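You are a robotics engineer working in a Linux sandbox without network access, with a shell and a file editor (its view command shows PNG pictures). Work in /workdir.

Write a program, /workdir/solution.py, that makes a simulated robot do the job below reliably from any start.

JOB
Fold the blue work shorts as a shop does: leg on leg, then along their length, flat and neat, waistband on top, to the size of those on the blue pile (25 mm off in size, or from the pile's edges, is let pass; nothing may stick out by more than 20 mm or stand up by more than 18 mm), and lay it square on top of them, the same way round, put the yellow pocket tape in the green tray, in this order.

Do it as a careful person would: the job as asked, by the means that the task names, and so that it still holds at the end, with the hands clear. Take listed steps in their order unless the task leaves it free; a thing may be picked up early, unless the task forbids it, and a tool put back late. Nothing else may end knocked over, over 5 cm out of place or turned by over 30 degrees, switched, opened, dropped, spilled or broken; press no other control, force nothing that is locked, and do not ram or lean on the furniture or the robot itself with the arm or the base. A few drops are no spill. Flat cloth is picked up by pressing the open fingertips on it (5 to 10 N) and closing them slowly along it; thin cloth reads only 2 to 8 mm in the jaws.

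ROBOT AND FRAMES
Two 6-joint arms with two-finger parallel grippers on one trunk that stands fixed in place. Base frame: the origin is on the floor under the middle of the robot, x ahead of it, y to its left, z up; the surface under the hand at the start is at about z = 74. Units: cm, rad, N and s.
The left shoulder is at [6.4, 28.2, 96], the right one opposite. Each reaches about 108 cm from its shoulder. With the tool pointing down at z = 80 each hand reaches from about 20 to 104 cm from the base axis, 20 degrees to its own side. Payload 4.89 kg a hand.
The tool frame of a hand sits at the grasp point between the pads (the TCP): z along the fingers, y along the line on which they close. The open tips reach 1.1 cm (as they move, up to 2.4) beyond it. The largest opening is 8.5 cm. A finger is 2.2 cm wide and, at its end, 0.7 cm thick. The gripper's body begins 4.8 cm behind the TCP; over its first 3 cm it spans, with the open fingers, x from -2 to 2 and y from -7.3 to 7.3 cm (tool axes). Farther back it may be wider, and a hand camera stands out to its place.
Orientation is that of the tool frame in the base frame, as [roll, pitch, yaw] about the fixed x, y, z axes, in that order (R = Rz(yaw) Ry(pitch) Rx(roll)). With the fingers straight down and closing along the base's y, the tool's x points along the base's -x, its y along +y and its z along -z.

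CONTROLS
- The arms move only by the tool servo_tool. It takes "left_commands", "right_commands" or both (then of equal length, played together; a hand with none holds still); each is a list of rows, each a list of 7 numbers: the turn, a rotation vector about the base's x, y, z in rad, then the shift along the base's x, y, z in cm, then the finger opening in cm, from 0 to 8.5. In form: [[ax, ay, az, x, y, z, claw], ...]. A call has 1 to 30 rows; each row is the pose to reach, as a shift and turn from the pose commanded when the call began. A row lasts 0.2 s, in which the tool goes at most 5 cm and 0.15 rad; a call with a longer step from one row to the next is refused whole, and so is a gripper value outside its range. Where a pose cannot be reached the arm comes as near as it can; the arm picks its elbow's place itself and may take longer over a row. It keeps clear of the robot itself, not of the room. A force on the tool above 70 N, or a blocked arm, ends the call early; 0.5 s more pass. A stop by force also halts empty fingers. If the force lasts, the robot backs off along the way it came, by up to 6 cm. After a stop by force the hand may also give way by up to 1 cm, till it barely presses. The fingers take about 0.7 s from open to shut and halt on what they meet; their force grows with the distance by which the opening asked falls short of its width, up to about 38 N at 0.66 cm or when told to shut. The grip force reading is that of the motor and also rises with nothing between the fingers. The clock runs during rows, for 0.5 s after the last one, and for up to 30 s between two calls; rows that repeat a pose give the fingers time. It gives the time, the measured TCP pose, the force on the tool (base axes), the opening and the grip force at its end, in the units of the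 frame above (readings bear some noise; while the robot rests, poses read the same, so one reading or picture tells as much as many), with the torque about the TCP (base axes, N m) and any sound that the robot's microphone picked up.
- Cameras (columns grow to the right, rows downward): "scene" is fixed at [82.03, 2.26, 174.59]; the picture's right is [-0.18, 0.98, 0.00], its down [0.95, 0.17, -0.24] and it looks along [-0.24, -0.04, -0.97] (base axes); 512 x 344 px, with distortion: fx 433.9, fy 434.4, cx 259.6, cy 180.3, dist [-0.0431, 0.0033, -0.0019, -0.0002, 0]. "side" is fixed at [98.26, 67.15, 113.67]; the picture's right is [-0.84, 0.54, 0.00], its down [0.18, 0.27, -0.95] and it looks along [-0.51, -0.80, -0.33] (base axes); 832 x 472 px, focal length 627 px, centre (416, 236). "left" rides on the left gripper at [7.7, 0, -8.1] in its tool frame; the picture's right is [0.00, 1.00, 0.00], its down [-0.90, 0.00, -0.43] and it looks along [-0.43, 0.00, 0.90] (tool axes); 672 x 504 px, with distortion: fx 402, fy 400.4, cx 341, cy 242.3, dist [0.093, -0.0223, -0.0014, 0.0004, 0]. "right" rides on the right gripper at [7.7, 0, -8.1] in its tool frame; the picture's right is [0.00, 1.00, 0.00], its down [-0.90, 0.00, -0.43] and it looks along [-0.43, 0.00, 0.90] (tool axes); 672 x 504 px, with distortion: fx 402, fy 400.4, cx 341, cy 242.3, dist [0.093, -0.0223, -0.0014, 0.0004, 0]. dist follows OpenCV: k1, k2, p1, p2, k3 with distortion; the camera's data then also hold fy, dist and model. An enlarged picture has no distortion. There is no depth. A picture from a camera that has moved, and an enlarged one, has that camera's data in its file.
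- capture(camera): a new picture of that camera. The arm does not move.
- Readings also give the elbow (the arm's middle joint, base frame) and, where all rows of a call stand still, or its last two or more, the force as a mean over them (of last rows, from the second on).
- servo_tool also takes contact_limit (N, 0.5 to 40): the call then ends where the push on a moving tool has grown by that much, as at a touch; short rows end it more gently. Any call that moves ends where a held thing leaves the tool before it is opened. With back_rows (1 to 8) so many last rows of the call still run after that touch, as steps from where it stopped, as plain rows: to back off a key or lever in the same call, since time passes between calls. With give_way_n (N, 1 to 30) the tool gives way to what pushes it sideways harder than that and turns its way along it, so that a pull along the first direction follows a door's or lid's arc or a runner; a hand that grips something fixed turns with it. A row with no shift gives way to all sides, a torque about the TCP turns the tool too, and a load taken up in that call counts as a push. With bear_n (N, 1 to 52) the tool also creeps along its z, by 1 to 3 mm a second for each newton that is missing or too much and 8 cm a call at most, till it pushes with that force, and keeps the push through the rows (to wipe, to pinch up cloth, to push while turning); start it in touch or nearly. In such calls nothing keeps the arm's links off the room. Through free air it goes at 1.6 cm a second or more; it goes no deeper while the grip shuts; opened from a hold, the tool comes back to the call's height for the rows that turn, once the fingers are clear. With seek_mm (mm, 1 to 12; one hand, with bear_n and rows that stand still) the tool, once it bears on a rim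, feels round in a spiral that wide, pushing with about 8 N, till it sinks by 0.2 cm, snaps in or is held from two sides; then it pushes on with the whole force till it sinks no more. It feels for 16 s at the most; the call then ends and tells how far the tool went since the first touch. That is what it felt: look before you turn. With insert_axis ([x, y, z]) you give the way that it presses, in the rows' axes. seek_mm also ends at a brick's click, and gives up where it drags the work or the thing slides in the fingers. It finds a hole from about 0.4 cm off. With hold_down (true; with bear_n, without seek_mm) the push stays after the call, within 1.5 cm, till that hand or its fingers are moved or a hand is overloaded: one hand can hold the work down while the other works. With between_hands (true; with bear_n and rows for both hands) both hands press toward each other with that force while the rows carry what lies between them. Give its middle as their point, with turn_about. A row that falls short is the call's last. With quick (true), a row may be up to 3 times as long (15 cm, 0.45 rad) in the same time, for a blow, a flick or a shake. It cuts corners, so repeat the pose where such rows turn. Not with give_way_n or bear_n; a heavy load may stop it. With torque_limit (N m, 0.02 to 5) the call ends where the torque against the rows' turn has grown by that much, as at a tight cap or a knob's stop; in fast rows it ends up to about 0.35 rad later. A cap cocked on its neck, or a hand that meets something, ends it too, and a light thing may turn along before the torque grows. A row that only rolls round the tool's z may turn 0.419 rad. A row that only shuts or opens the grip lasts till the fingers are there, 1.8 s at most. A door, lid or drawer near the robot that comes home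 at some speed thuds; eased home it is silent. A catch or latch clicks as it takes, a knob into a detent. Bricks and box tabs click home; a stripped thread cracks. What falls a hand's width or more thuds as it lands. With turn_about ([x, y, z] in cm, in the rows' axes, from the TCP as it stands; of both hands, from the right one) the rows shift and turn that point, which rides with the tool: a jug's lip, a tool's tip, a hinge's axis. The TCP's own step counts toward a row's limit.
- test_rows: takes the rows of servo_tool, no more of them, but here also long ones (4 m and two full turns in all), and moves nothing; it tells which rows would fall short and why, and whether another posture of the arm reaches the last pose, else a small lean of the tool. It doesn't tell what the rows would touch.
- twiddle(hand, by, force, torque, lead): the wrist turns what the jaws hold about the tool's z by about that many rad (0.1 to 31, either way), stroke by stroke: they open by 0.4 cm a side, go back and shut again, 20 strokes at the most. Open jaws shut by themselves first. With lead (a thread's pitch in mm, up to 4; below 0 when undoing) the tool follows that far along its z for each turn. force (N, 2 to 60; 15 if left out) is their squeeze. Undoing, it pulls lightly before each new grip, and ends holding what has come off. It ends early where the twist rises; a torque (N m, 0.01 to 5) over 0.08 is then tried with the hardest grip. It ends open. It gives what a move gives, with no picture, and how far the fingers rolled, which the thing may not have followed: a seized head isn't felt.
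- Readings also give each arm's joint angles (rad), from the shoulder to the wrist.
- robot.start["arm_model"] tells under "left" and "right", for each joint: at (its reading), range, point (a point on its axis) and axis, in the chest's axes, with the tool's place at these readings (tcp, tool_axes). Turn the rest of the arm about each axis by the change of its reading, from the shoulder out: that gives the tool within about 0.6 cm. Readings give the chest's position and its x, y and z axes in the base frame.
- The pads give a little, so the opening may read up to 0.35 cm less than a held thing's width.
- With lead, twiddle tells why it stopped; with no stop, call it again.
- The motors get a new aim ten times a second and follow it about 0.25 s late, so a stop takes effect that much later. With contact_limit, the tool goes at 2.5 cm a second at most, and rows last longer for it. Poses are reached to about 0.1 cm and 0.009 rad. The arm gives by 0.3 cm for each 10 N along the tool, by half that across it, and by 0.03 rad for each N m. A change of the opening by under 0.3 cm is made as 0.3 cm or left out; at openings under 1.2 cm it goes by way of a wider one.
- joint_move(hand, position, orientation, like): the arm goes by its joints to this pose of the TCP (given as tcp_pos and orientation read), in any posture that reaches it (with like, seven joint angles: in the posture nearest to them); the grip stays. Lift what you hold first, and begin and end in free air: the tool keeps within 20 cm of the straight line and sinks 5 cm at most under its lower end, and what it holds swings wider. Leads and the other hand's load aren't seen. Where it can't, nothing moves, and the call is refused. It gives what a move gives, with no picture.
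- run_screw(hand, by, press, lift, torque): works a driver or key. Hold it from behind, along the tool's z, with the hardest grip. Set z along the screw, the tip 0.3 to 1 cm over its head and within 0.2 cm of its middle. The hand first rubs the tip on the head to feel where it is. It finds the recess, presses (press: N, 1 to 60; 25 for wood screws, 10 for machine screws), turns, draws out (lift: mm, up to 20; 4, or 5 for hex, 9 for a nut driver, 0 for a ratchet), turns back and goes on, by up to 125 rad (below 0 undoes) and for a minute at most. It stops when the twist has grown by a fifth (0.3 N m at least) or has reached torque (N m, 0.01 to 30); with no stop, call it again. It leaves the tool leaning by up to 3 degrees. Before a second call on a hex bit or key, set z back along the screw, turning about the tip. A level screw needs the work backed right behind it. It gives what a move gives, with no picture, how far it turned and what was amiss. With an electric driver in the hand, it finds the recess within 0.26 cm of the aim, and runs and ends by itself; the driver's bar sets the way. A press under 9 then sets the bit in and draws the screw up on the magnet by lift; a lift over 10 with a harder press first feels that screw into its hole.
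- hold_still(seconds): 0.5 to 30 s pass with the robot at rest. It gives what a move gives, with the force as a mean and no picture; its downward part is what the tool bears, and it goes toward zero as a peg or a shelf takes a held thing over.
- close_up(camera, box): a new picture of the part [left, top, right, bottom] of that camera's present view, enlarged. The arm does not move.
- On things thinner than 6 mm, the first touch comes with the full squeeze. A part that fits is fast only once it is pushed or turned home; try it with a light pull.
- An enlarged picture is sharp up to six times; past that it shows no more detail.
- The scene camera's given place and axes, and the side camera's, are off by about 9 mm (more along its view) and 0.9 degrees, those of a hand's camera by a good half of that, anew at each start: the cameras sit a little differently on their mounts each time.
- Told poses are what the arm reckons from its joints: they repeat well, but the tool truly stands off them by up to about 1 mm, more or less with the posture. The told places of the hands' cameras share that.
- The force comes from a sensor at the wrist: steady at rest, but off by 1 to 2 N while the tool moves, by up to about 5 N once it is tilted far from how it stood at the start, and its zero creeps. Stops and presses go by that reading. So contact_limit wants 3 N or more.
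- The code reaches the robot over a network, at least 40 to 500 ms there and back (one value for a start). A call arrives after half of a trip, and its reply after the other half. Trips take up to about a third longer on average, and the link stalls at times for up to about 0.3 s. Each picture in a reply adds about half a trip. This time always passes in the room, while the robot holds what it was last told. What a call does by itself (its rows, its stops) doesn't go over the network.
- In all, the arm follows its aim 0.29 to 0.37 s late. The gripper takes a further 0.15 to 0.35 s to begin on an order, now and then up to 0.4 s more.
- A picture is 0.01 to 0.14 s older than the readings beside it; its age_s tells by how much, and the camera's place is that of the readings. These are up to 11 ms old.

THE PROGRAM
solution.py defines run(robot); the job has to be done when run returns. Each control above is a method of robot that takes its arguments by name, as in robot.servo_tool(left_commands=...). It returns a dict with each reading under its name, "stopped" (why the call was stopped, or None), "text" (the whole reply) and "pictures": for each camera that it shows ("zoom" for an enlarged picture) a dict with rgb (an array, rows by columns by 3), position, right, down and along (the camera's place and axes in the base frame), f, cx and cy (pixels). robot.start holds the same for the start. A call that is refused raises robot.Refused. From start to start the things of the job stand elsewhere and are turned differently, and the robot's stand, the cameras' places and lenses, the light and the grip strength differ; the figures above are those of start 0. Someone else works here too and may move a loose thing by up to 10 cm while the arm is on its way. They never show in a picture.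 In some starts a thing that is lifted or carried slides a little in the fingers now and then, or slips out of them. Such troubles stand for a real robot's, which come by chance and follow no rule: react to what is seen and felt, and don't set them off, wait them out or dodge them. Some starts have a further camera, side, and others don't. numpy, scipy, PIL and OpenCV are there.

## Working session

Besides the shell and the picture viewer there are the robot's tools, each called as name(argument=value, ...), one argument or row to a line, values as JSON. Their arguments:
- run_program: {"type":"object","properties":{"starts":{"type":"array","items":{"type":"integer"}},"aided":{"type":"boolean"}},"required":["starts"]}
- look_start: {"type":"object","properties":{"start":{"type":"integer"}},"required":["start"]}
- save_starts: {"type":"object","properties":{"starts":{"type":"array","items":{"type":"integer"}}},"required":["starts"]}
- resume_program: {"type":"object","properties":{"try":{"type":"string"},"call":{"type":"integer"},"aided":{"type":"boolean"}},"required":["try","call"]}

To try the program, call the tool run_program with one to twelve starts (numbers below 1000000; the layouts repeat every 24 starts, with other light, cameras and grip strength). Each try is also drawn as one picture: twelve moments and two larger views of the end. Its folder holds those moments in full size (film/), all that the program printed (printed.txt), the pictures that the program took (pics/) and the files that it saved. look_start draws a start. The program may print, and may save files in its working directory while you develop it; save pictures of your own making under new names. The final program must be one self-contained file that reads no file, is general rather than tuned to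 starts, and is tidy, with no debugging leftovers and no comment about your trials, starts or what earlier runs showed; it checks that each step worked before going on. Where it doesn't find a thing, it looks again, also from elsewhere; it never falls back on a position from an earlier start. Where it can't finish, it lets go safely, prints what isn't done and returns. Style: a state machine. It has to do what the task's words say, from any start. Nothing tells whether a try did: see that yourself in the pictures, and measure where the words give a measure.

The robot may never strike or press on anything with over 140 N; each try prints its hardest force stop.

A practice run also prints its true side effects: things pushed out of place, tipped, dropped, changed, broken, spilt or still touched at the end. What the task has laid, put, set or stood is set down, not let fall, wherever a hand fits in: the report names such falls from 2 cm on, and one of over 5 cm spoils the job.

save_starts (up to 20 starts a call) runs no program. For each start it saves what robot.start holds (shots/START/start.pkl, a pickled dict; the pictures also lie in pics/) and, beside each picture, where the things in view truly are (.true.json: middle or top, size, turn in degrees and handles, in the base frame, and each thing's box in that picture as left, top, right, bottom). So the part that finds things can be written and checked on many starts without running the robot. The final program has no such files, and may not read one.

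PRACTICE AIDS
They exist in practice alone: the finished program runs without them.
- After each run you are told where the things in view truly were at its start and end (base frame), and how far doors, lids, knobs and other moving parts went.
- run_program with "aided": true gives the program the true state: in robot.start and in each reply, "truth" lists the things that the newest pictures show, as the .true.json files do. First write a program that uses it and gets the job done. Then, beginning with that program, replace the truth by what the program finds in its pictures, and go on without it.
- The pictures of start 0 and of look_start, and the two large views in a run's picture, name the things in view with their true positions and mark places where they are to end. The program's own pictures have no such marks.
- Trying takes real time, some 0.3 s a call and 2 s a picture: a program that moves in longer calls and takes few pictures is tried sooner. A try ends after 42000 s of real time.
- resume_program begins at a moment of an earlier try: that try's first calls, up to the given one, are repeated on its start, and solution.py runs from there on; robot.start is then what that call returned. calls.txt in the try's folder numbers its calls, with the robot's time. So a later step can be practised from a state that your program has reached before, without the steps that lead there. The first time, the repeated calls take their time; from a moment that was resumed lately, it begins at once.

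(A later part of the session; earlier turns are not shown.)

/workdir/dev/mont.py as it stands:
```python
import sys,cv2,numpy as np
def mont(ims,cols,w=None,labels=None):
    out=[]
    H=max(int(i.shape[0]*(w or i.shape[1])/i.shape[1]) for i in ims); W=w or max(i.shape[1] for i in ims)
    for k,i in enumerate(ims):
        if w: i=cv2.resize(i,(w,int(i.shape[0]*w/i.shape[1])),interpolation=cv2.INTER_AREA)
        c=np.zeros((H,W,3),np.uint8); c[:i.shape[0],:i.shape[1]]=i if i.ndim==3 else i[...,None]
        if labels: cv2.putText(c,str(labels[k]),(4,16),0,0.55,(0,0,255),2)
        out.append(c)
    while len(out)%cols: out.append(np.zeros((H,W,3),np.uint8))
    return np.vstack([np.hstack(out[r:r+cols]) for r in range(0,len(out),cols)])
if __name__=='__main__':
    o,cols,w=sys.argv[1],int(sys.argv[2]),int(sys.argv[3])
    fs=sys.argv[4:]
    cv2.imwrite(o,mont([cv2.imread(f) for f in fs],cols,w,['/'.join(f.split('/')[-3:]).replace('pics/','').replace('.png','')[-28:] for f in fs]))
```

View /workdir/dev/m1.png

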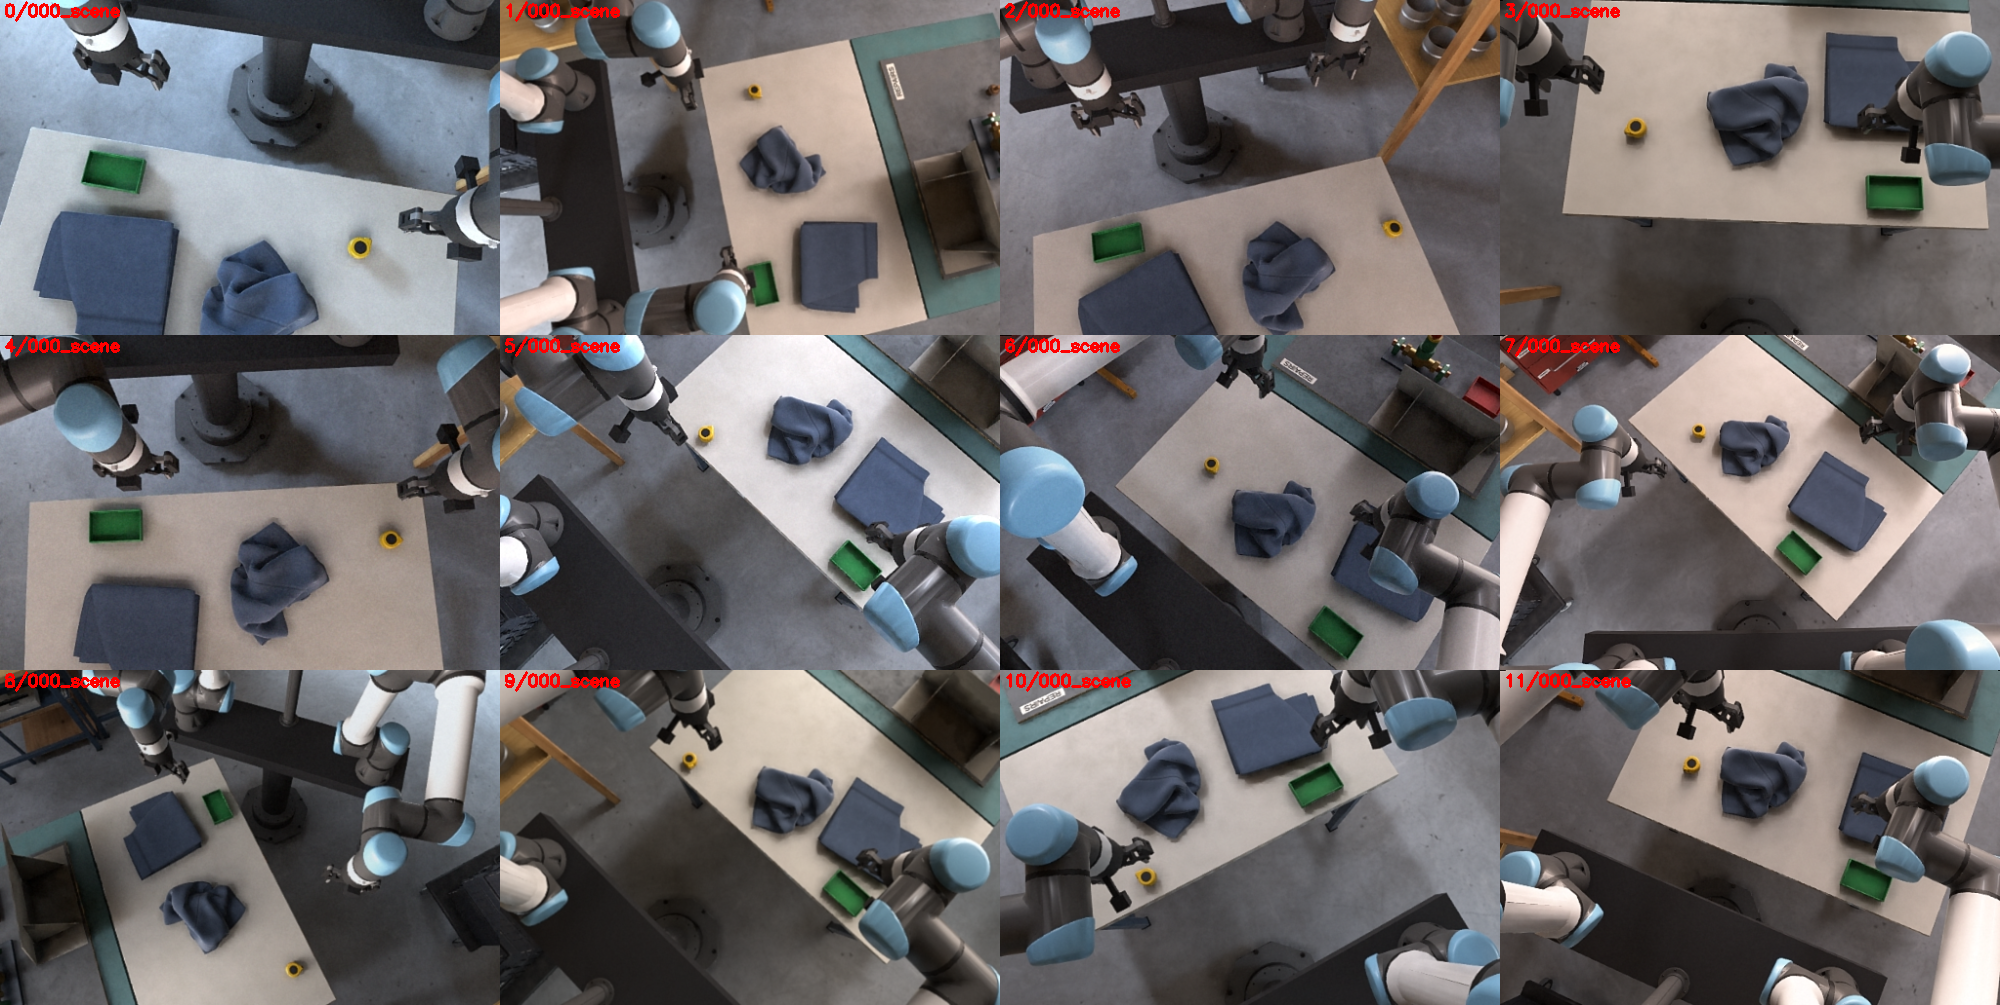

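View /workdir/dev/m2.png

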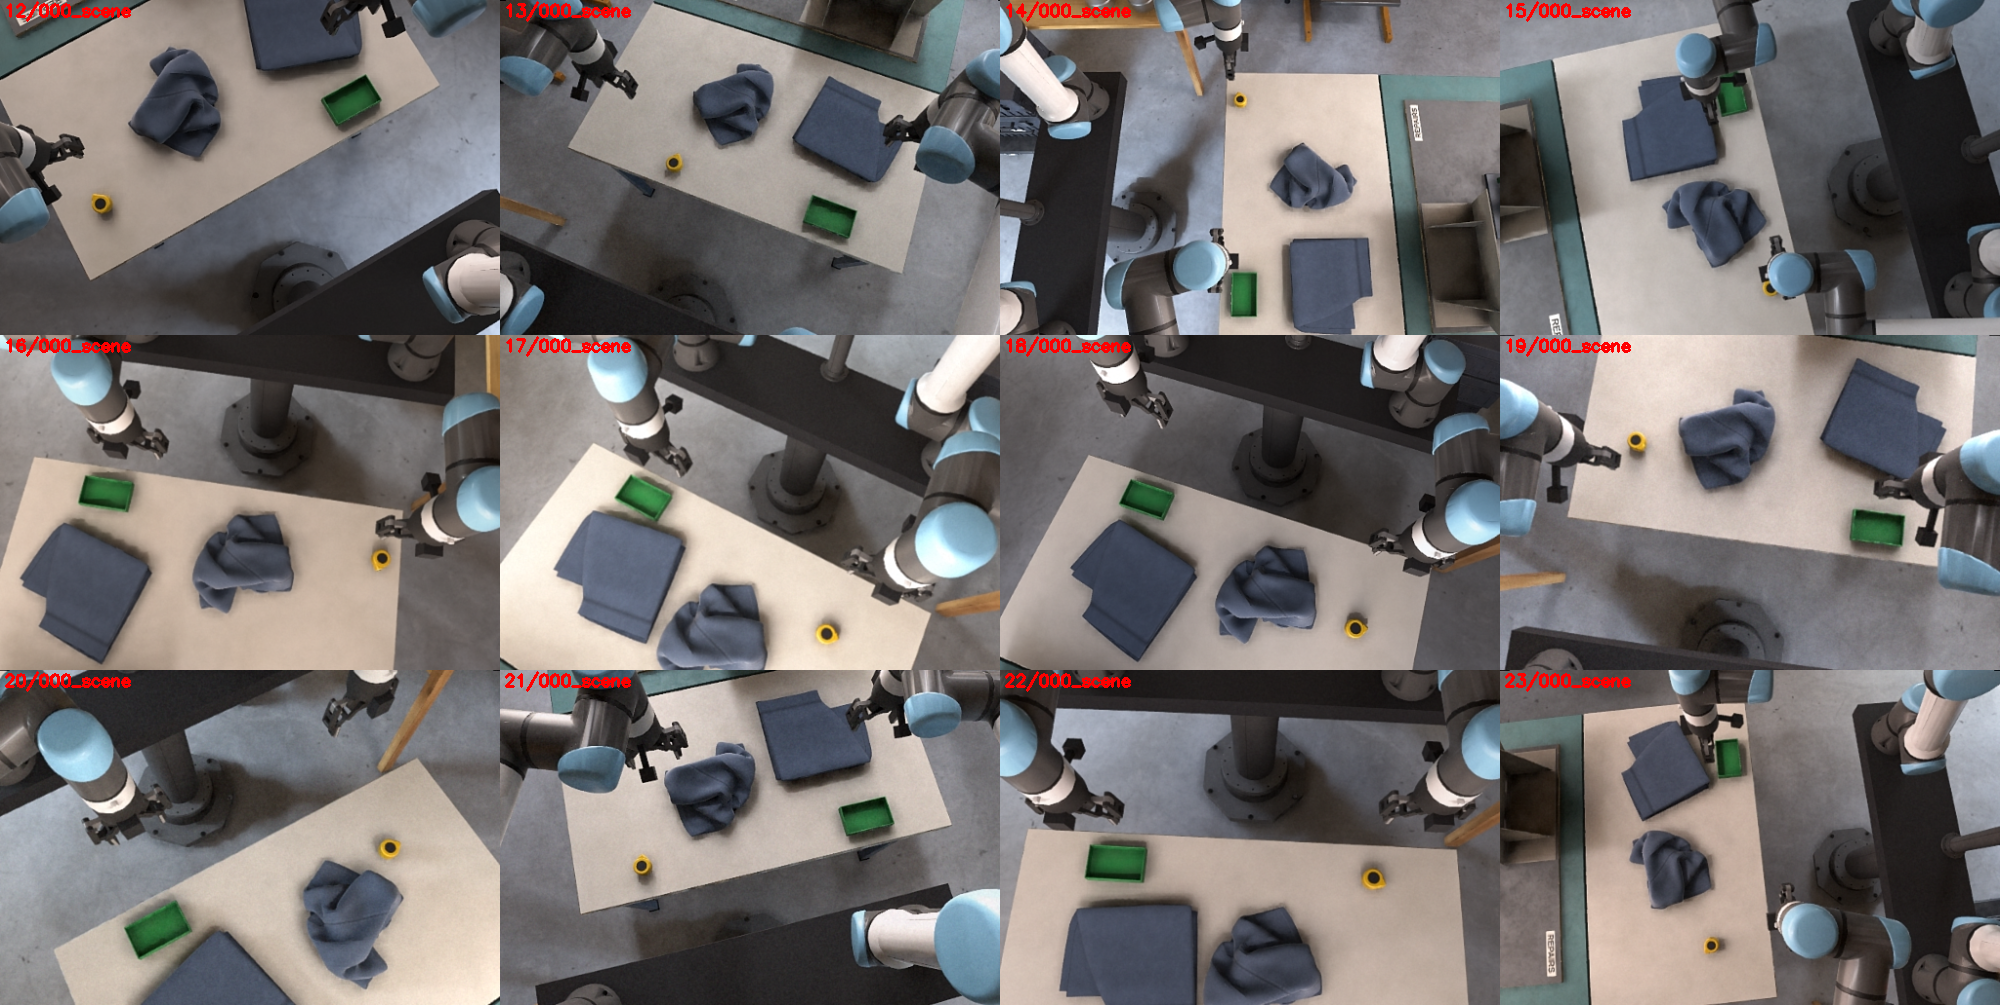

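```bash
cd /workdir; cat > dev/geo.py <<'E'
import numpy as np,cv2,pickle,json
def project(p,P):
    d=np.asarray(P,float)-np.asarray(p['position'])
    z=d@np.asarray(p['along']); x=d@np.asarray(p['right'])/z; y=d@np.asarray(p['down'])/z
    if p.get('dist') is not None:
        k1,k2,p1,p2,k3=p['dist']; r2=x*x+y*y; r=1+r2*(k1+r2*(k2+r2*k3))
        bad=r2>2.0
        x,y=x*r+2*p1*x*y+p2*(r2+2*x*x),y*r+p1*(r2+2*y*y)+2*p2*x*y
        z=np.where(bad,-1,z)
    u=p['cx']+p['f']*x; v=p['cy']+p.get('fy',p['f'])*y
    return np.stack([np.where(z>0,u,-1e4),np.where(z>0,v,-1e4)],-1)
def ortho(p,x0,x1,y0,y1,res,z=74):
    xs=np.arange(x1,x0,-res); ys=np.arange(y1,y0,-res)
    X,Y=np.meshgrid(xs,ys,indexing='ij')
    uv=project(p,np.stack([X,Y,np.full_like(X,z)],-1)).astype(np.float32)
    return cv2.remap(np.ascontiguousarray(p['rgb'][...,::-1]),uv[...,0],uv[...,1],cv2.INTER_CUBIC)
def load(png):
    p=json.load(open(png[:-4]+'.json')); p['rgb']=cv2.imread(png)[...,::-1].copy(); return p
E
python3 - <<'E'
import sys; sys.path.insert(0,'dev')
from geo import *; from mont import mont
np.set_printoptions(precision=1,suppress=True)
ims=[];ims2=[]
for i in range(24):
    s=pickle.load(open(f'shots/{i}/start.pkl','rb'))
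    o=ortho(s['pictures']['scene'],10,130,-80,80,0.4)
    for x in range(20,130,20): cv2.line(o,(0,int((130-x)/.4)),(8,int((130-x)/.4)),(0,255,255),1)
    for y in range(-60,80,20): cv2.line(o,(int((80-y)/.4),0),(int((80-y)/.4),8),(0,255,255),1)
    ims.append(o)
    t=json.load(open(f'shots/{i}/pics/000_scene.true.json'))['things'][0]
    c=np.array(t['centre']); oc=np.array(t['own_corners'])-c; n=np.array(t['neck'])-c
    print(i,c,np.round(np.degrees(np.arctan2(n[1],n[0]))),np.linalg.norm(oc[:,:2],axis=1),oc[:,2],t['top_z'])
cv2.imwrite('dev/m1.png',mont(ims,5,None,list(range(24))))
E
```

```text
0 [87.1  3.3 76.6] 75.0 [ 8.  10.6  1.2  3.2] [-2.5 -2.5 -0.5  0.2] 82.0
1 [76.9 -0.4 76.6] 62.0 [ 8.1 10.6  1.3  3.2] [-2.5 -2.5 -0.5  0.2] 82.0
2 [91.5 17.5 76.6] 65.0 [ 8.1 10.7  1.2  3.2] [-2.5 -2.5 -0.5  0.2] 82.0
3 [76.5 -0.6 76.6] 52.0 [ 8.1 10.7  1.1  3.2] [-2.5 -2.5 -0.5  0.2] 82.0
4 [77.9 15.9 76.6] 71.0 [ 8.1 10.5  1.2  3.3] [-2.5 -2.5 -0.5  0.2] 82.0
5 [88.6  5.3 76.6] 63.0 [ 8.1 10.6  1.2  3.2] [-2.5 -2.5 -0.5  0.2] 82.0
6 [46.7  5.7 76.6] 71.0 [ 8.1 10.5  1.2  3.3] [-2.5 -2.5 -0.5  0.2] 82.0
7 [84.2  0.5 76.6] 31.0 [ 8.1 10.7  1.2  3.2] [-2.5 -2.5 -0.5  0.2] 82.0
8 [84.7 -3.9 76.6] 10.0 [ 8.1 10.5  1.2  3.3] [-2.5 -2.5 -0.5  0.2] 82.0
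9 [77.6 -0.5 76.6] 63.0 [ 8.  10.6  1.2  3.3] [-2.5 -2.5 -0.5  0.2] 82.0
10 [81.2 -0.4 76.6] 61.0 [ 8.1 10.7  1.1  3.2] [-2.5 -2.5 -0.5  0.2] 82.0
11 [58.1  1.4 76.6] 50.0 [ 8.  10.7  1.1  3.2] [-2.5 -2.5 -0.5  0.2] 82.0
12 [78.3  5.8 76.6] 66.0 [ 8.1 10.6  1.2  3.3] [-2.5 -2.5 -0.5  0.2] 82.0
13 [81.3  4.2 76.6] 78.0 [ 8.1 10.6  1.2  3.3] [-2.5 -2.5 -0.5  0.2] 82.0
14 [90.3 14.  76.6] 84.0 [ 8.1 10.6  1.2  3.2] [-2.5 -2.5 -0.5  0.2] 82.0
15 [74.2  2.3 76.6] 58.0 [ 8.1 10.6  1.2  3.3] [-2.5 -2.5 -0.5  0.2] 82.0
16 [74.3  0.9 76.6] 51.0 [ 8.  10.7  1.1  3.2] [-2.5 -2.5 -0.5  0.2] 82.0
17 [79.1  6.2 76.6] 66.0 [ 8.  10.7  1.2  3.3] [-2.5 -2.5 -0.5  0.2] 82.0
18 [75.4 16.9 76.6] 53.0 [ 8.  10.7  1.1  3.2] [-2.5 -2.5 -0.5  0.2] 82.0
19 [75.6  7.8 76.6] 59.0 [ 8.1 10.6  1.2  3.3] [-2.5 -2.5 -0.5  0.2] 82.0
20 [86.5 16.5 76.6] 65.0 [ 8.  10.7  1.2  3.3] [-2.5 -2.5 -0.5  0.2] 82.0
21 [60.2  0.4 76.6] 40.0 [ 8.1 10.6  1.2  3.2] [-2.5 -2.5 -0.5  0.2] 82.0
22 [84.6  5.6 76.6] 57.0 [ 8.1 10.6  1.2  3.2] [-2.5 -2.5 -0.5  0.2] 82.0
23 [89.9 -2.8 76.6] 44.0 [ 8.1 10.6  1.1  3.2] [-2.5 -2.5 -0.5  0.2] 82.0
```

View /workdir/dev/m1.png

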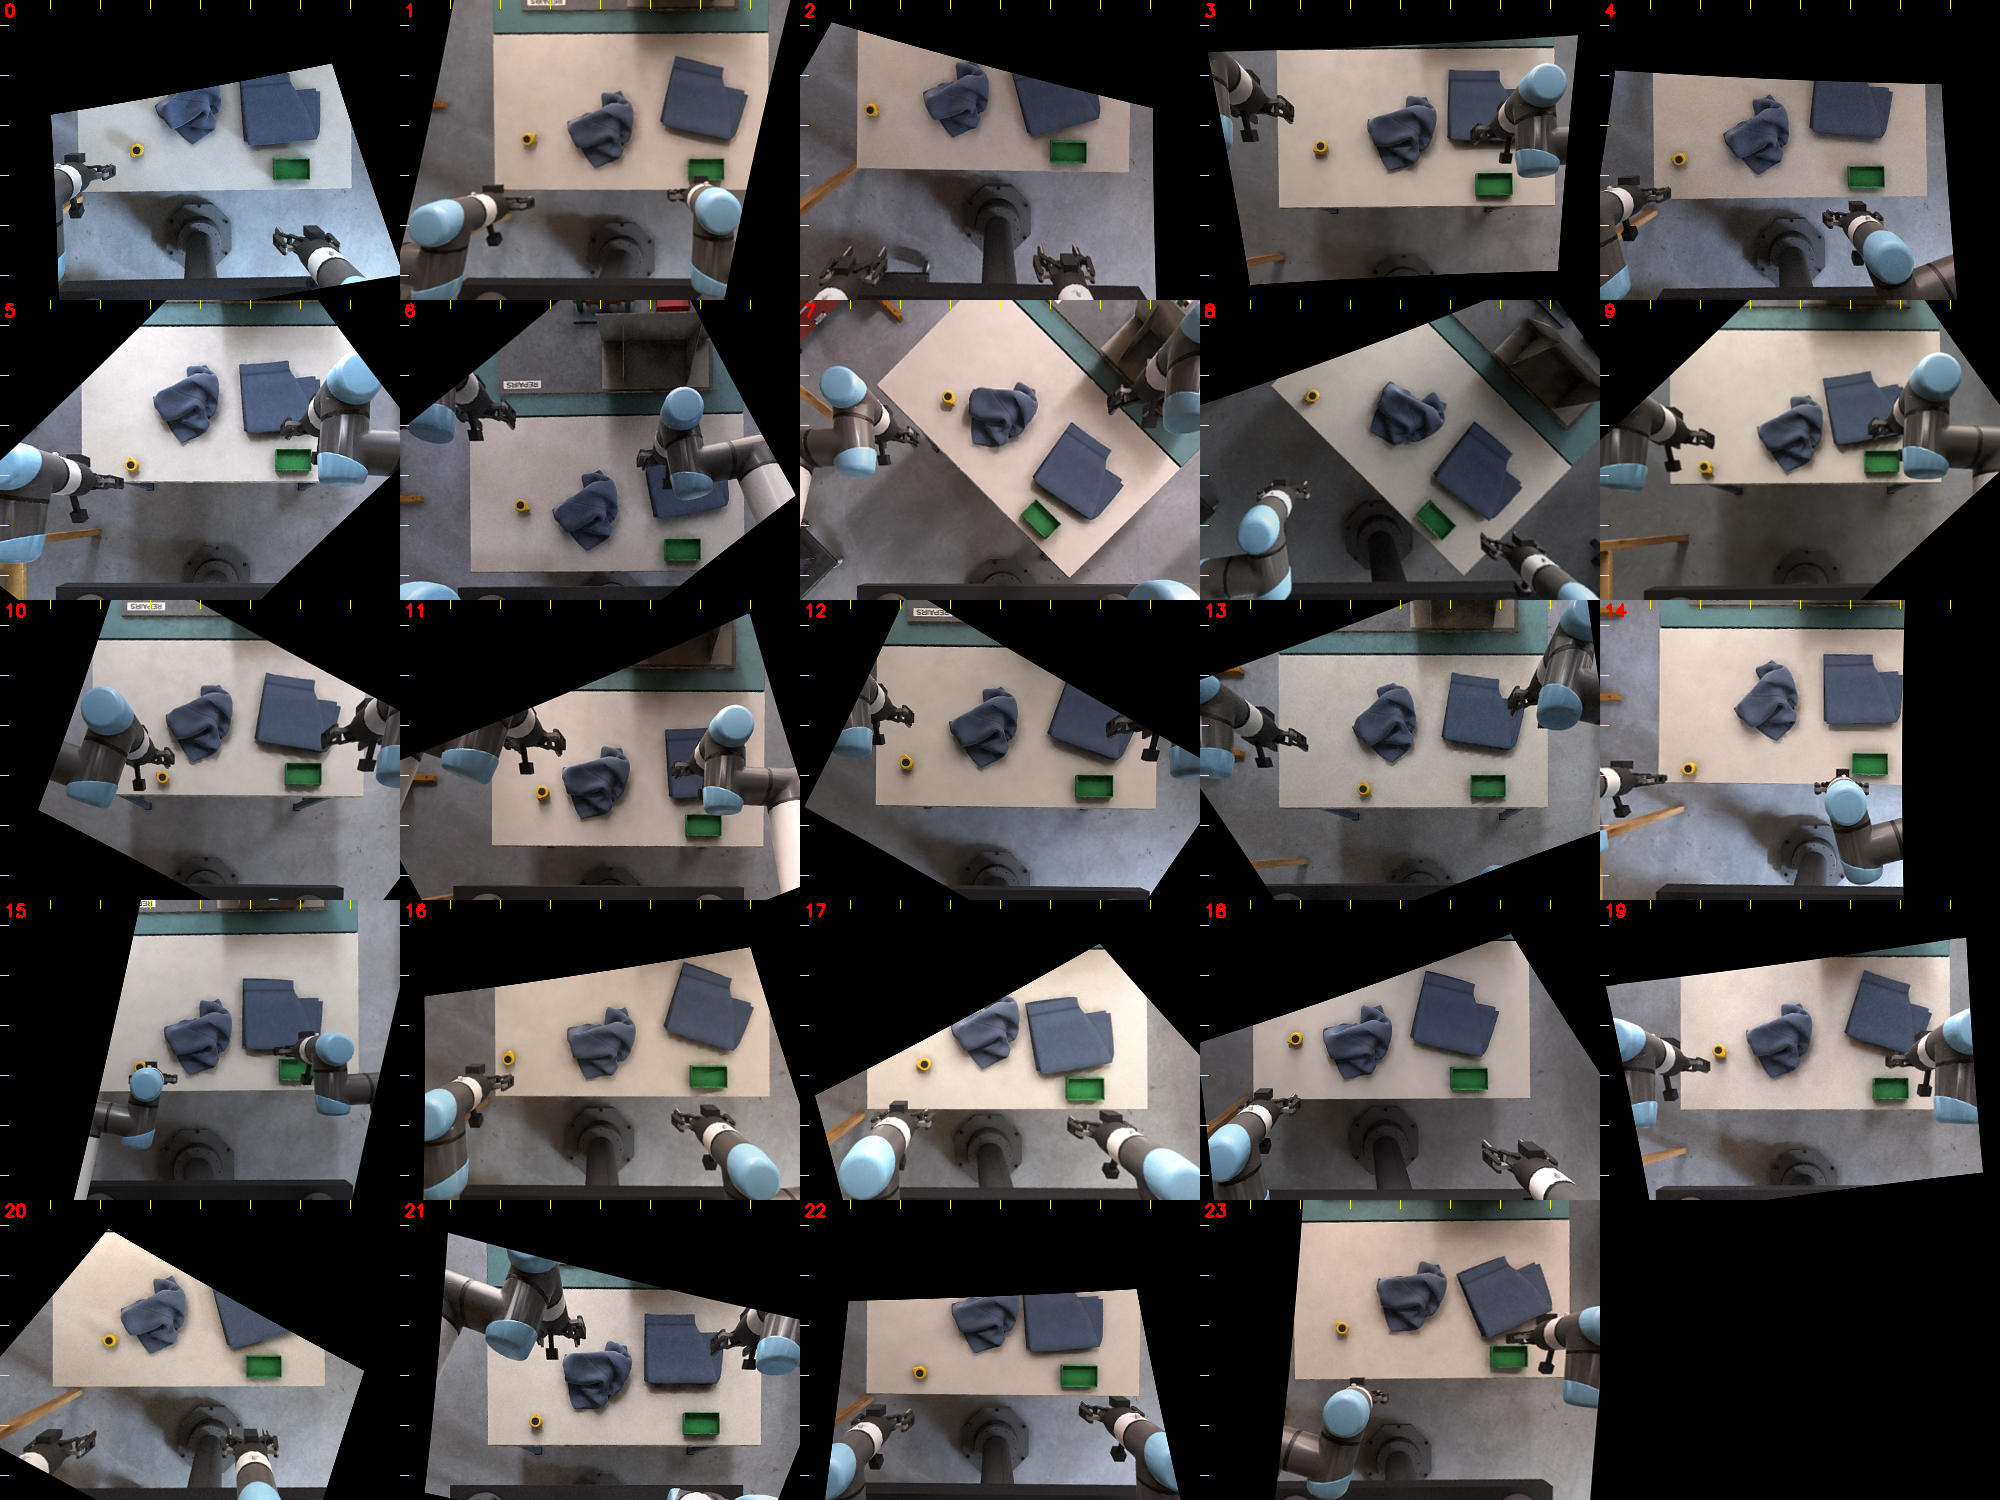

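```bash
cd /workdir; cat > dev/lib0.py <<'E'
import time
import numpy as np, cv2
from scipy.spatial.transform import Rotation as Rot
np.set_printoptions(precision=1,suppress=True,linewidth=200)
DOWN=np.array([[-1.,0,0],[0,1,0],[0,0,-1]])
def rz(a): return Rot.from_euler('z',a,degrees=True).as_matrix()
def ry(a): return Rot.from_euler('y',a,degrees=True).as_matrix()
def rx(a): return Rot.from_euler('x',a,degrees=True).as_matrix()
class Bot:
    def __init__(s,robot):
        s.r=robot; s.last=robot.start; s.t0=time.time()
        s.grip={h:min(8.5,max(0,robot.start[h+'_opening'])) for h in('left','right')}
        for h in s.grip:
            if s.grip[h]<1.5: s.grip[h]=0
    def pos(s,h): return np.array(s.last[h+'_tcp_pos'],float)
    def R(s,h): return Rot.from_euler('xyz',s.last[h+'_orientation']).as_matrix()
    def log(s,tag):
        l=s.last
        print(tag,'wall %.0f'%(time.time()-s.t0),'t',l.get('time'),l.get('stopped'),*[(h[0],l[h+'_tcp_pos'],l[h+'_wrist_force'],l[h+'_opening'],l[h+'_finger_force']) for h in('left','right')],list(l.get('pictures',{})))
        for t in l.get('truth',[]) or []:
            if isinstance(t,dict) and 'own_corners' in t: print('    ',{k:v for k,v in t.items() if k not in('name','box')})
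    def path(s,paths,tag='',**kw):
        n=max(len(v) for v in paths.values())
        for k in range(0,n,30):
            a={}
            for h,v in paths.items():
                v=v+[v[-1]]*(n-len(v)); p0=s.pos(h); R0=s.R(h)
                a[h+'_commands']=[[float(x) for x in (*Rot.from_matrix(R@R0.T).as_rotvec(),*(p-p0),g)] for p,R,g in v[k:k+30]]
                s.grip[h]=v[k:k+30][-1][2]
            s.last=s.r.servo_tool(**a,**kw); s.log(tag)
            if s.last['stopped']: break
        return s.last
    def move(s,tag='',step=4.0,hold=0,kw={},**goals):
        G={};n=1
        for h,g in goals.items():
            p,R,o=(list(g)+[None,None])[:3]
            p=s.pos(h) if p is None else np.array(p,float); R=s.R(h) if R is None else R; o=s.grip[h] if o is None else o
            w=Rot.from_matrix(R@s.R(h).T).as_rotvec(); G[h]=(p,w,o)
            n=max(n,int(np.ceil(np.linalg.norm(p-s.pos(h))/step)),int(np.ceil(np.linalg.norm(w)/0.13)))
        P={h:[(s.pos(h)+(p-s.pos(h))*min(1,k/n),Rot.from_rotvec(w*min(1,k/n)).as_matrix()@s.R(h),o) for k in range(1,n+1+hold)] for h,(p,w,o) in G.items()}
        return s.path(P,tag,**kw)
    def cap(s,c):
        r=s.r.capture(camera=c); print('cap',c,'wall %.0f'%(time.time()-s.t0),list(r.keys())[:4]); 
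        for t in r.get('truth',[]) or []:
            if isinstance(t,dict) and 'own_corners' in t: print('    ',{k:v for k,v in t.items() if k not in('name','box')})
        return r['pictures'][c]
E
cat > dev/e1.py <<'E'
def run(robot):
    b=Bot(robot)
    print(robot.start.get('truth'))
    b.move('look',left=([84,2,112],ry(25)@DOWN),right=([92,-36,112],ry(25)@DOWN))
    print(b.last['text'])
    b.cap('left'); b.cap('right')
    b.move('pre',left=([72,4,88],DOWN,5),right=([55,-36,106],DOWN))
    b.move('down',left=([72,4,75],DOWN,5),kw=dict(contact_limit=5))
    b.move('close',left=(None,None,0),hold=3)
    b.cap('left')
    b.move('lift',left=([72,4,110],DOWN))
    b.cap('side')
    b.move('lift',left=([75,5,150],ry(-80)@DOWN),right=([50,-40,115],rz(60)@ry(-65)@DOWN))
    b.cap('side'); b.cap('right'); b.cap('scene')
E
cat dev/lib0.py dev/e1.py > solution.py
```

```text
(no output)
```

run_program(
  starts=[3],
  aided=true,
)

```text
start 3: the program ran to its end; ended at 26 s after 13 calls; force stops 0; side effects: work shorts is still touched; picture: runs/004_start3/film.png
truly, at the start (base frame, cm): blue work shorts middle [76.5, -0.6, 76.6], its own corners (two of the hem, then the upper outer ends) [[80.3, 6.5, 74.1], [78.5, -11.1, 74.1], [76.2, 0.5, 76.1], [79.3, 1.0, 76.8]], the middle of its top edge [81.5, 5.8, 76.4], 21% lying open; yellow pocket tape middle [70.3, 31.2, 75.4], turned 158.0 degrees; green tray top [55.5, -36.0, 74.4], turned -90.0 degrees; green tray middle [55.5, -36.0, 75.2], turned -90.0 degrees; folded blue work shorts middle [85.7, -34.5, 76.4], turned -90.0 degrees; folded blue work shorts middle [84.9, -34.6, 74.8], turned -93.0 degrees
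truly, at the end (base frame, cm): blue work shorts middle [79.4, 4.8, 132.7], its own corners (two of the hem, then the upper outer ends) [[79.9, 3.4, 113.9], [85.4, -2.0, 108.5], [80.8, 4.8, 125.4], [80.2, 6.8, 132.1]], the middle of its top edge [76.0, 13.8, 138.2], 13% lying open; yellow pocket tape middle [70.3, 31.2, 75.4], turned 158.0 degrees; green tray top [55.5, -36.0, 74.4], turned -90.0 degrees; green tray middle [55.5, -36.0, 75.2], turned -90.0 degrees
.1], [71.4, -10.9, 76.9], [90.2, -9.8, 74.6], [81.1, 13.4, 75.2]], 'top_z': 81.1, 'own_corners': [[80.3, 6.5, 74.1], [78.5, -11.1, 74.1], [76.2, 0.5, 75.8], [79.2, 1.1, 76.7]], 'lies_open': 0.21, 'neck': [81.7, 6.1, 76.7]}
lift wall 408 t 21.1 None ('l', [71.94, 4.07, 109.79], [-0.3, -0.5, -1.9], 0.41, 7.2) ('r', [55.01, -35.94, 105.97], [0.0, 0.1, 0.3], 8.53, 0.0) []
     {'centre': [73.2, 2.8, 89.8], 'corners': [[62.4, -6.0, 80.0], [80.9, -11.5, 74.2], [87.0, 3.0, 75.5], [62.8, 13.5, 94.6]], 'top_z': 109.4, 'own_corners': [[67.8, 3.9, 74.2], [80.1, -10.4, 74.2], [71.8, 3.7, 83.3], [72.8, 5.0, 88.7]], 'lies_open': 0.19, 'neck': [73.0, 12.7, 94.5]}
cap side wall 413 ['stopped', 'text', 'taken', 'truth']
     {'centre': [74.0, 2.9, 89.7], 'corners': [[63.4, -1.4, 78.6], [80.9, -11.5, 74.2], [83.5, 11.2, 79.5], [63.4, 13.0, 93.8]], 'top_z': 109.3, 'own_corners': [[69.4, 3.2, 74.2], [80.1, -10.4, 74.2], [73.5, 3.8, 82.9], [73.9, 5.0, 88.7]], 'lies_open': 0.18, 'neck': [73.4, 12.8, 94.6]}
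lift wall 480 t 24.8 None ('l', [74.98, 4.99, 150.02], [-2.9, -0.8, -3.9], 0.41, 7.4) ('r', [49.98, -40.04, 115.05], [-0.1, -0.1, 0.9], 8.53, 0.0) []
     {'centre': [79.5, 4.8, 132.7], 'corners': [[68.4, 11.7, 136.0], [76.7, -4.0, 116.7], [86.5, -3.1, 108.9], [84.5, 16.2, 124.2]], 'top_z': 151.8, 'own_corners': [[80.3, 3.5, 114.0], [85.3, -2.4, 108.6], [81.0, 4.6, 125.5], [80.4, 6.7, 132.2]], 'lies_open': 0.13, 'neck': [76.5, 13.9, 138.2]}
cap side wall 486 ['stopped', 'text', 'taken', 'truth']
     {'centre': [79.3, 4.7, 132.7], 'corners': [[68.3, 11.7, 136.1], [76.7, -5.0, 117.0], [86.0, -3.0, 108.8], [84.0, 16.4, 124.2]], 'top_z': 151.8, 'own_corners': [[79.7, 3.1, 114.0], [84.8, -2.4, 108.6], [80.6, 4.6, 125.5], [80.2, 6.7, 132.2]], 'lies_open': 0.13, 'neck': [76.5, 13.9, 138.3]}
cap right wall 494 ['stopped', 'text', 'taken', 'truth']
     {'centre': [79.6, 4.5, 132.7], 'corners': [[68.0, 10.8, 135.9], [77.9, -5.2, 116.9], [87.5, -3.0, 109.1], [83.6, 16.4, 124.1]], 'top_z': 151.7, 'own_corners': [[80.3, 2.8, 114.0], [86.2, -2.5, 108.8], [81.0, 4.4, 125.5], [80.2, 6.6, 132.1]], 'lies_open': 0.13, 'neck': [75.9, 13.6, 138.1]}
cap scene wall 501 ['stopped', 'text', 'taken', 'truth']
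     {'centre': [79.6, 4.8, 132.7], 'corners': [[68.1, 11.1, 136.0], [77.9, -4.6, 116.7], [87.4, -2.4, 109.0], [83.7, 16.8, 124.3]], 'top_z': 151.7, 'own_corners': [[80.5, 3.5, 114.0], [86.2, -1.9, 108.7], [81.0, 4.8, 125.5], [80.3, 6.9, 132.2]], 'lies_open': 0.13, 'neck': [76.1, 13.8, 138.2]}
```

```bash
cd /workdir; ls -R runs/004_start3; cut -c1-260 runs/004_start3/printed.txt | grep -v "^     {"; cat runs/004_start3/calls.txt | cut -c1-200
```

```text
runs/004_start3:
calls.txt
film
film.png
pics
printed.txt
solution.py

runs/004_start3/film:
00_0s.png
01_6s.png
02_6s.png
03_11s.png
04_11s.png
05_18s.png
06_18s.png
07_25s.png
08_25s.png
09_26s.png
10_26s.png
11_26s.png

runs/004_start3/pics:
000_left.json
000_left.png
000_right.json
000_right.png
000_scene.json
000_scene.png
000_side.json
000_side.png
002_left.json
002_left.png
003_right.json
003_right.png
010_left.json
010_left.png
012_side.json
012_side.png
015_side.json
015_side.png
016_right.json
016_right.png
017_scene.json
017_scene.png
[{'name': 'blue work shorts', 'centre': [76.5, -0.6, 76.6], 'corners': [[61.3, 5.2, 75.1], [74.3, -12.1, 77.2], [90.2, -9.8, 74.5], [81.5, 13.0, 75.0]], 'top_z': 82.0, 'own_corners': [[80.3, 6.5, 74.1], [78.5, -11.1, 74.1], [76.2, 0.5, 76.1], [79.3, 1.0, 76.8]
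look wall 9 t 2.6 None ('l', [76.73, 14.88, 111.03], [0.0, 0.2, 0.4], 8.53, 0.0) ('r', [81.74, -32.64, 108.26], [-0.5, -0.6, -0.2], 8.53, 0.0) []
time: 2.6
left_tcp_pos: [76.73, 14.88, 111.03]
left_orientation: [3.138, -0.253, -3.142]
left_wrist_force: [0.0, 0.2, 0.4]
left_wrist_torque: [-0.03, -0.04, -0.02]
left_opening: 8.53
left_finger_force: 0.0
left_joint angles: [0.175, 1.028, 0.0, 0.035, 0.813, 1.531, 0.171]
left_elbow: [41.71, 35.02, 117.9]
left hand out of reach, approached as far as the arm can: row 6 (row 6: joint 3 at its end (1 is at the shoulder); short by 2.8 cm and 0.035 rad)
right_tcp_pos: [81.74, -32.64, 108.26]
right_orientation: [-3.142, -0.278, -3.14]
right_wrist_force: [-0.5, -0.6, -0.2]
right_wrist_torque: [0.05, -0.04, -0.05]
right_opening: 8.53
right_finger_force: 0.0
right_joint angles: [-0.049, 1.073, 0.0, 0.021, 0.817, 1.585, -0.049]
right_elbow: [43.3, -43.11, 116.3]
right hand out of reach, approached as far as the arm can: row 6 (row 6: joint 3 at its end (1 is at the shoulder); short by 0.8 cm and 0.017 rad)
left joints allow a turn about the tool's z of: [3.142, -2.793]
right joints allow a turn about the tool's z of: [2.967, -2.967]
chest position: [0.0, 0.01, 96.01]
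chest axes: [[1.0, 0.0, 0.0001], [0.0, 1.0, 0.0], [-0.0001, 0.0, 1.0]]
cap left wall 11 ['stopped', 'text', 'taken', 'truth']
cap right wall 14 ['stopped', 'text', 'taken', 'truth']
pre wall 22 t 5.9 None ('l', [71.99, 3.94, 88.05], [0.3, 0.1, 0.5], 5.05, 0.0) ('r', [54.91, -35.98, 105.97], [-0.2, 0.8, 0.4], 8.53, 0.1) []
down wall 114 t 11.4 stopped in row 4 (left hand): the force on the tool changed by as much as was asked; the commanded pose now lies on the row's line, as far along as the tool got ('l', [72.08, 3.99, 77.74], [-0.1, 0.4, 3.5], 5.05, 0.2) ('r', [55.01, -35.94,
close wall 319 t 18.0 None ('l', [72.05, 4.02, 77.88], [-1.3, 1.1, 6.4], 0.43, 10.7) ('r', [54.99, -35.94, 105.98], [0.1, 0.1, 0.2], 8.53, 0.1) []
cap left wall 329 ['stopped', 'text', 'taken', 'truth']
lift wall 408 t 21.1 None ('l', [71.94, 4.07, 109.79], [-0.3, -0.5, -1.9], 0.41, 7.2) ('r', [55.01, -35.94, 105.97], [0.0, 0.1, 0.3], 8.53, 0.0) []
cap side wall 413 ['stopped', 'text', 'taken', 'truth']
lift wall 480 t 24.8 None ('l', [74.98, 4.99, 150.02], [-2.9, -0.8, -3.9], 0.41, 7.4) ('r', [49.98, -40.04, 115.05], [-0.1, -0.1, 0.9], 8.53, 0.0) []
cap side wall 486 ['stopped', 'text', 'taken', 'truth']
cap right wall 494 ['stopped', 'text', 'taken', 'truth']
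cap scene wall 501 ['stopped', 'text', 'taken', 'truth']
1 2.6 s servo_tool
2 2.8 s capture
3 3.2 s capture
4 5.9 s servo_tool
5 11.4 s servo_tool
6 18.0 s servo_tool
7 18.2 s capture
8 21.1 s servo_tool
9 21.3 s capture
10 24.8 s servo_tool
11 25.0 s capture
12 25.4 s capture
13 25.7 s capture
```

View /workdir/runs/004_start3/film.png

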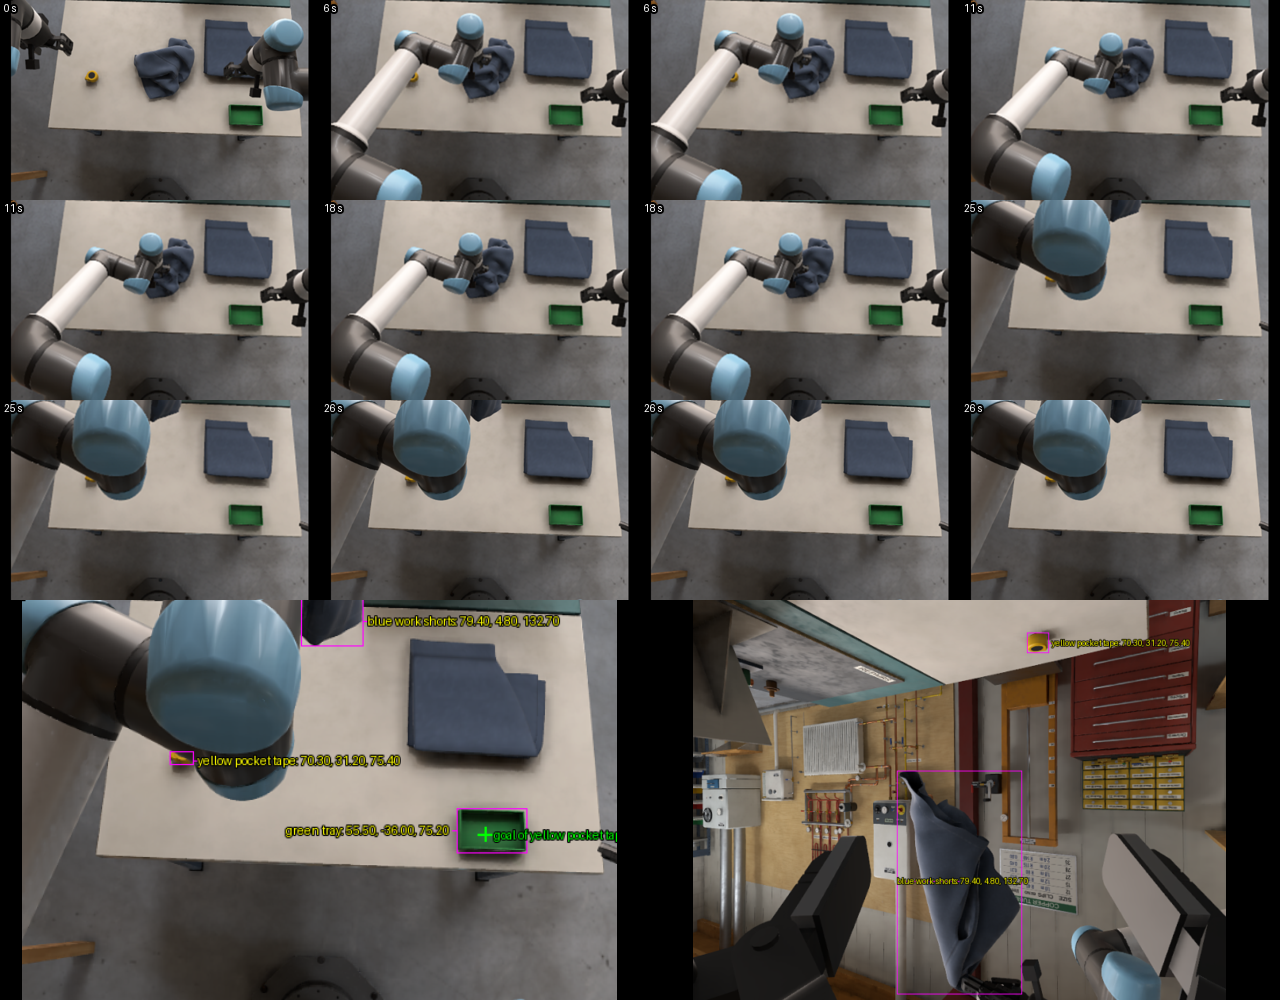

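```bash
cd /workdir; P=runs/004_start3/pics; python3 dev/mont.py dev/m1.png 3 672 $P/002_left.png $P/003_right.png $P/010_left.png $P/012_side.png $P/015_side.png $P/016_right.png
```

```text
(no output)
```

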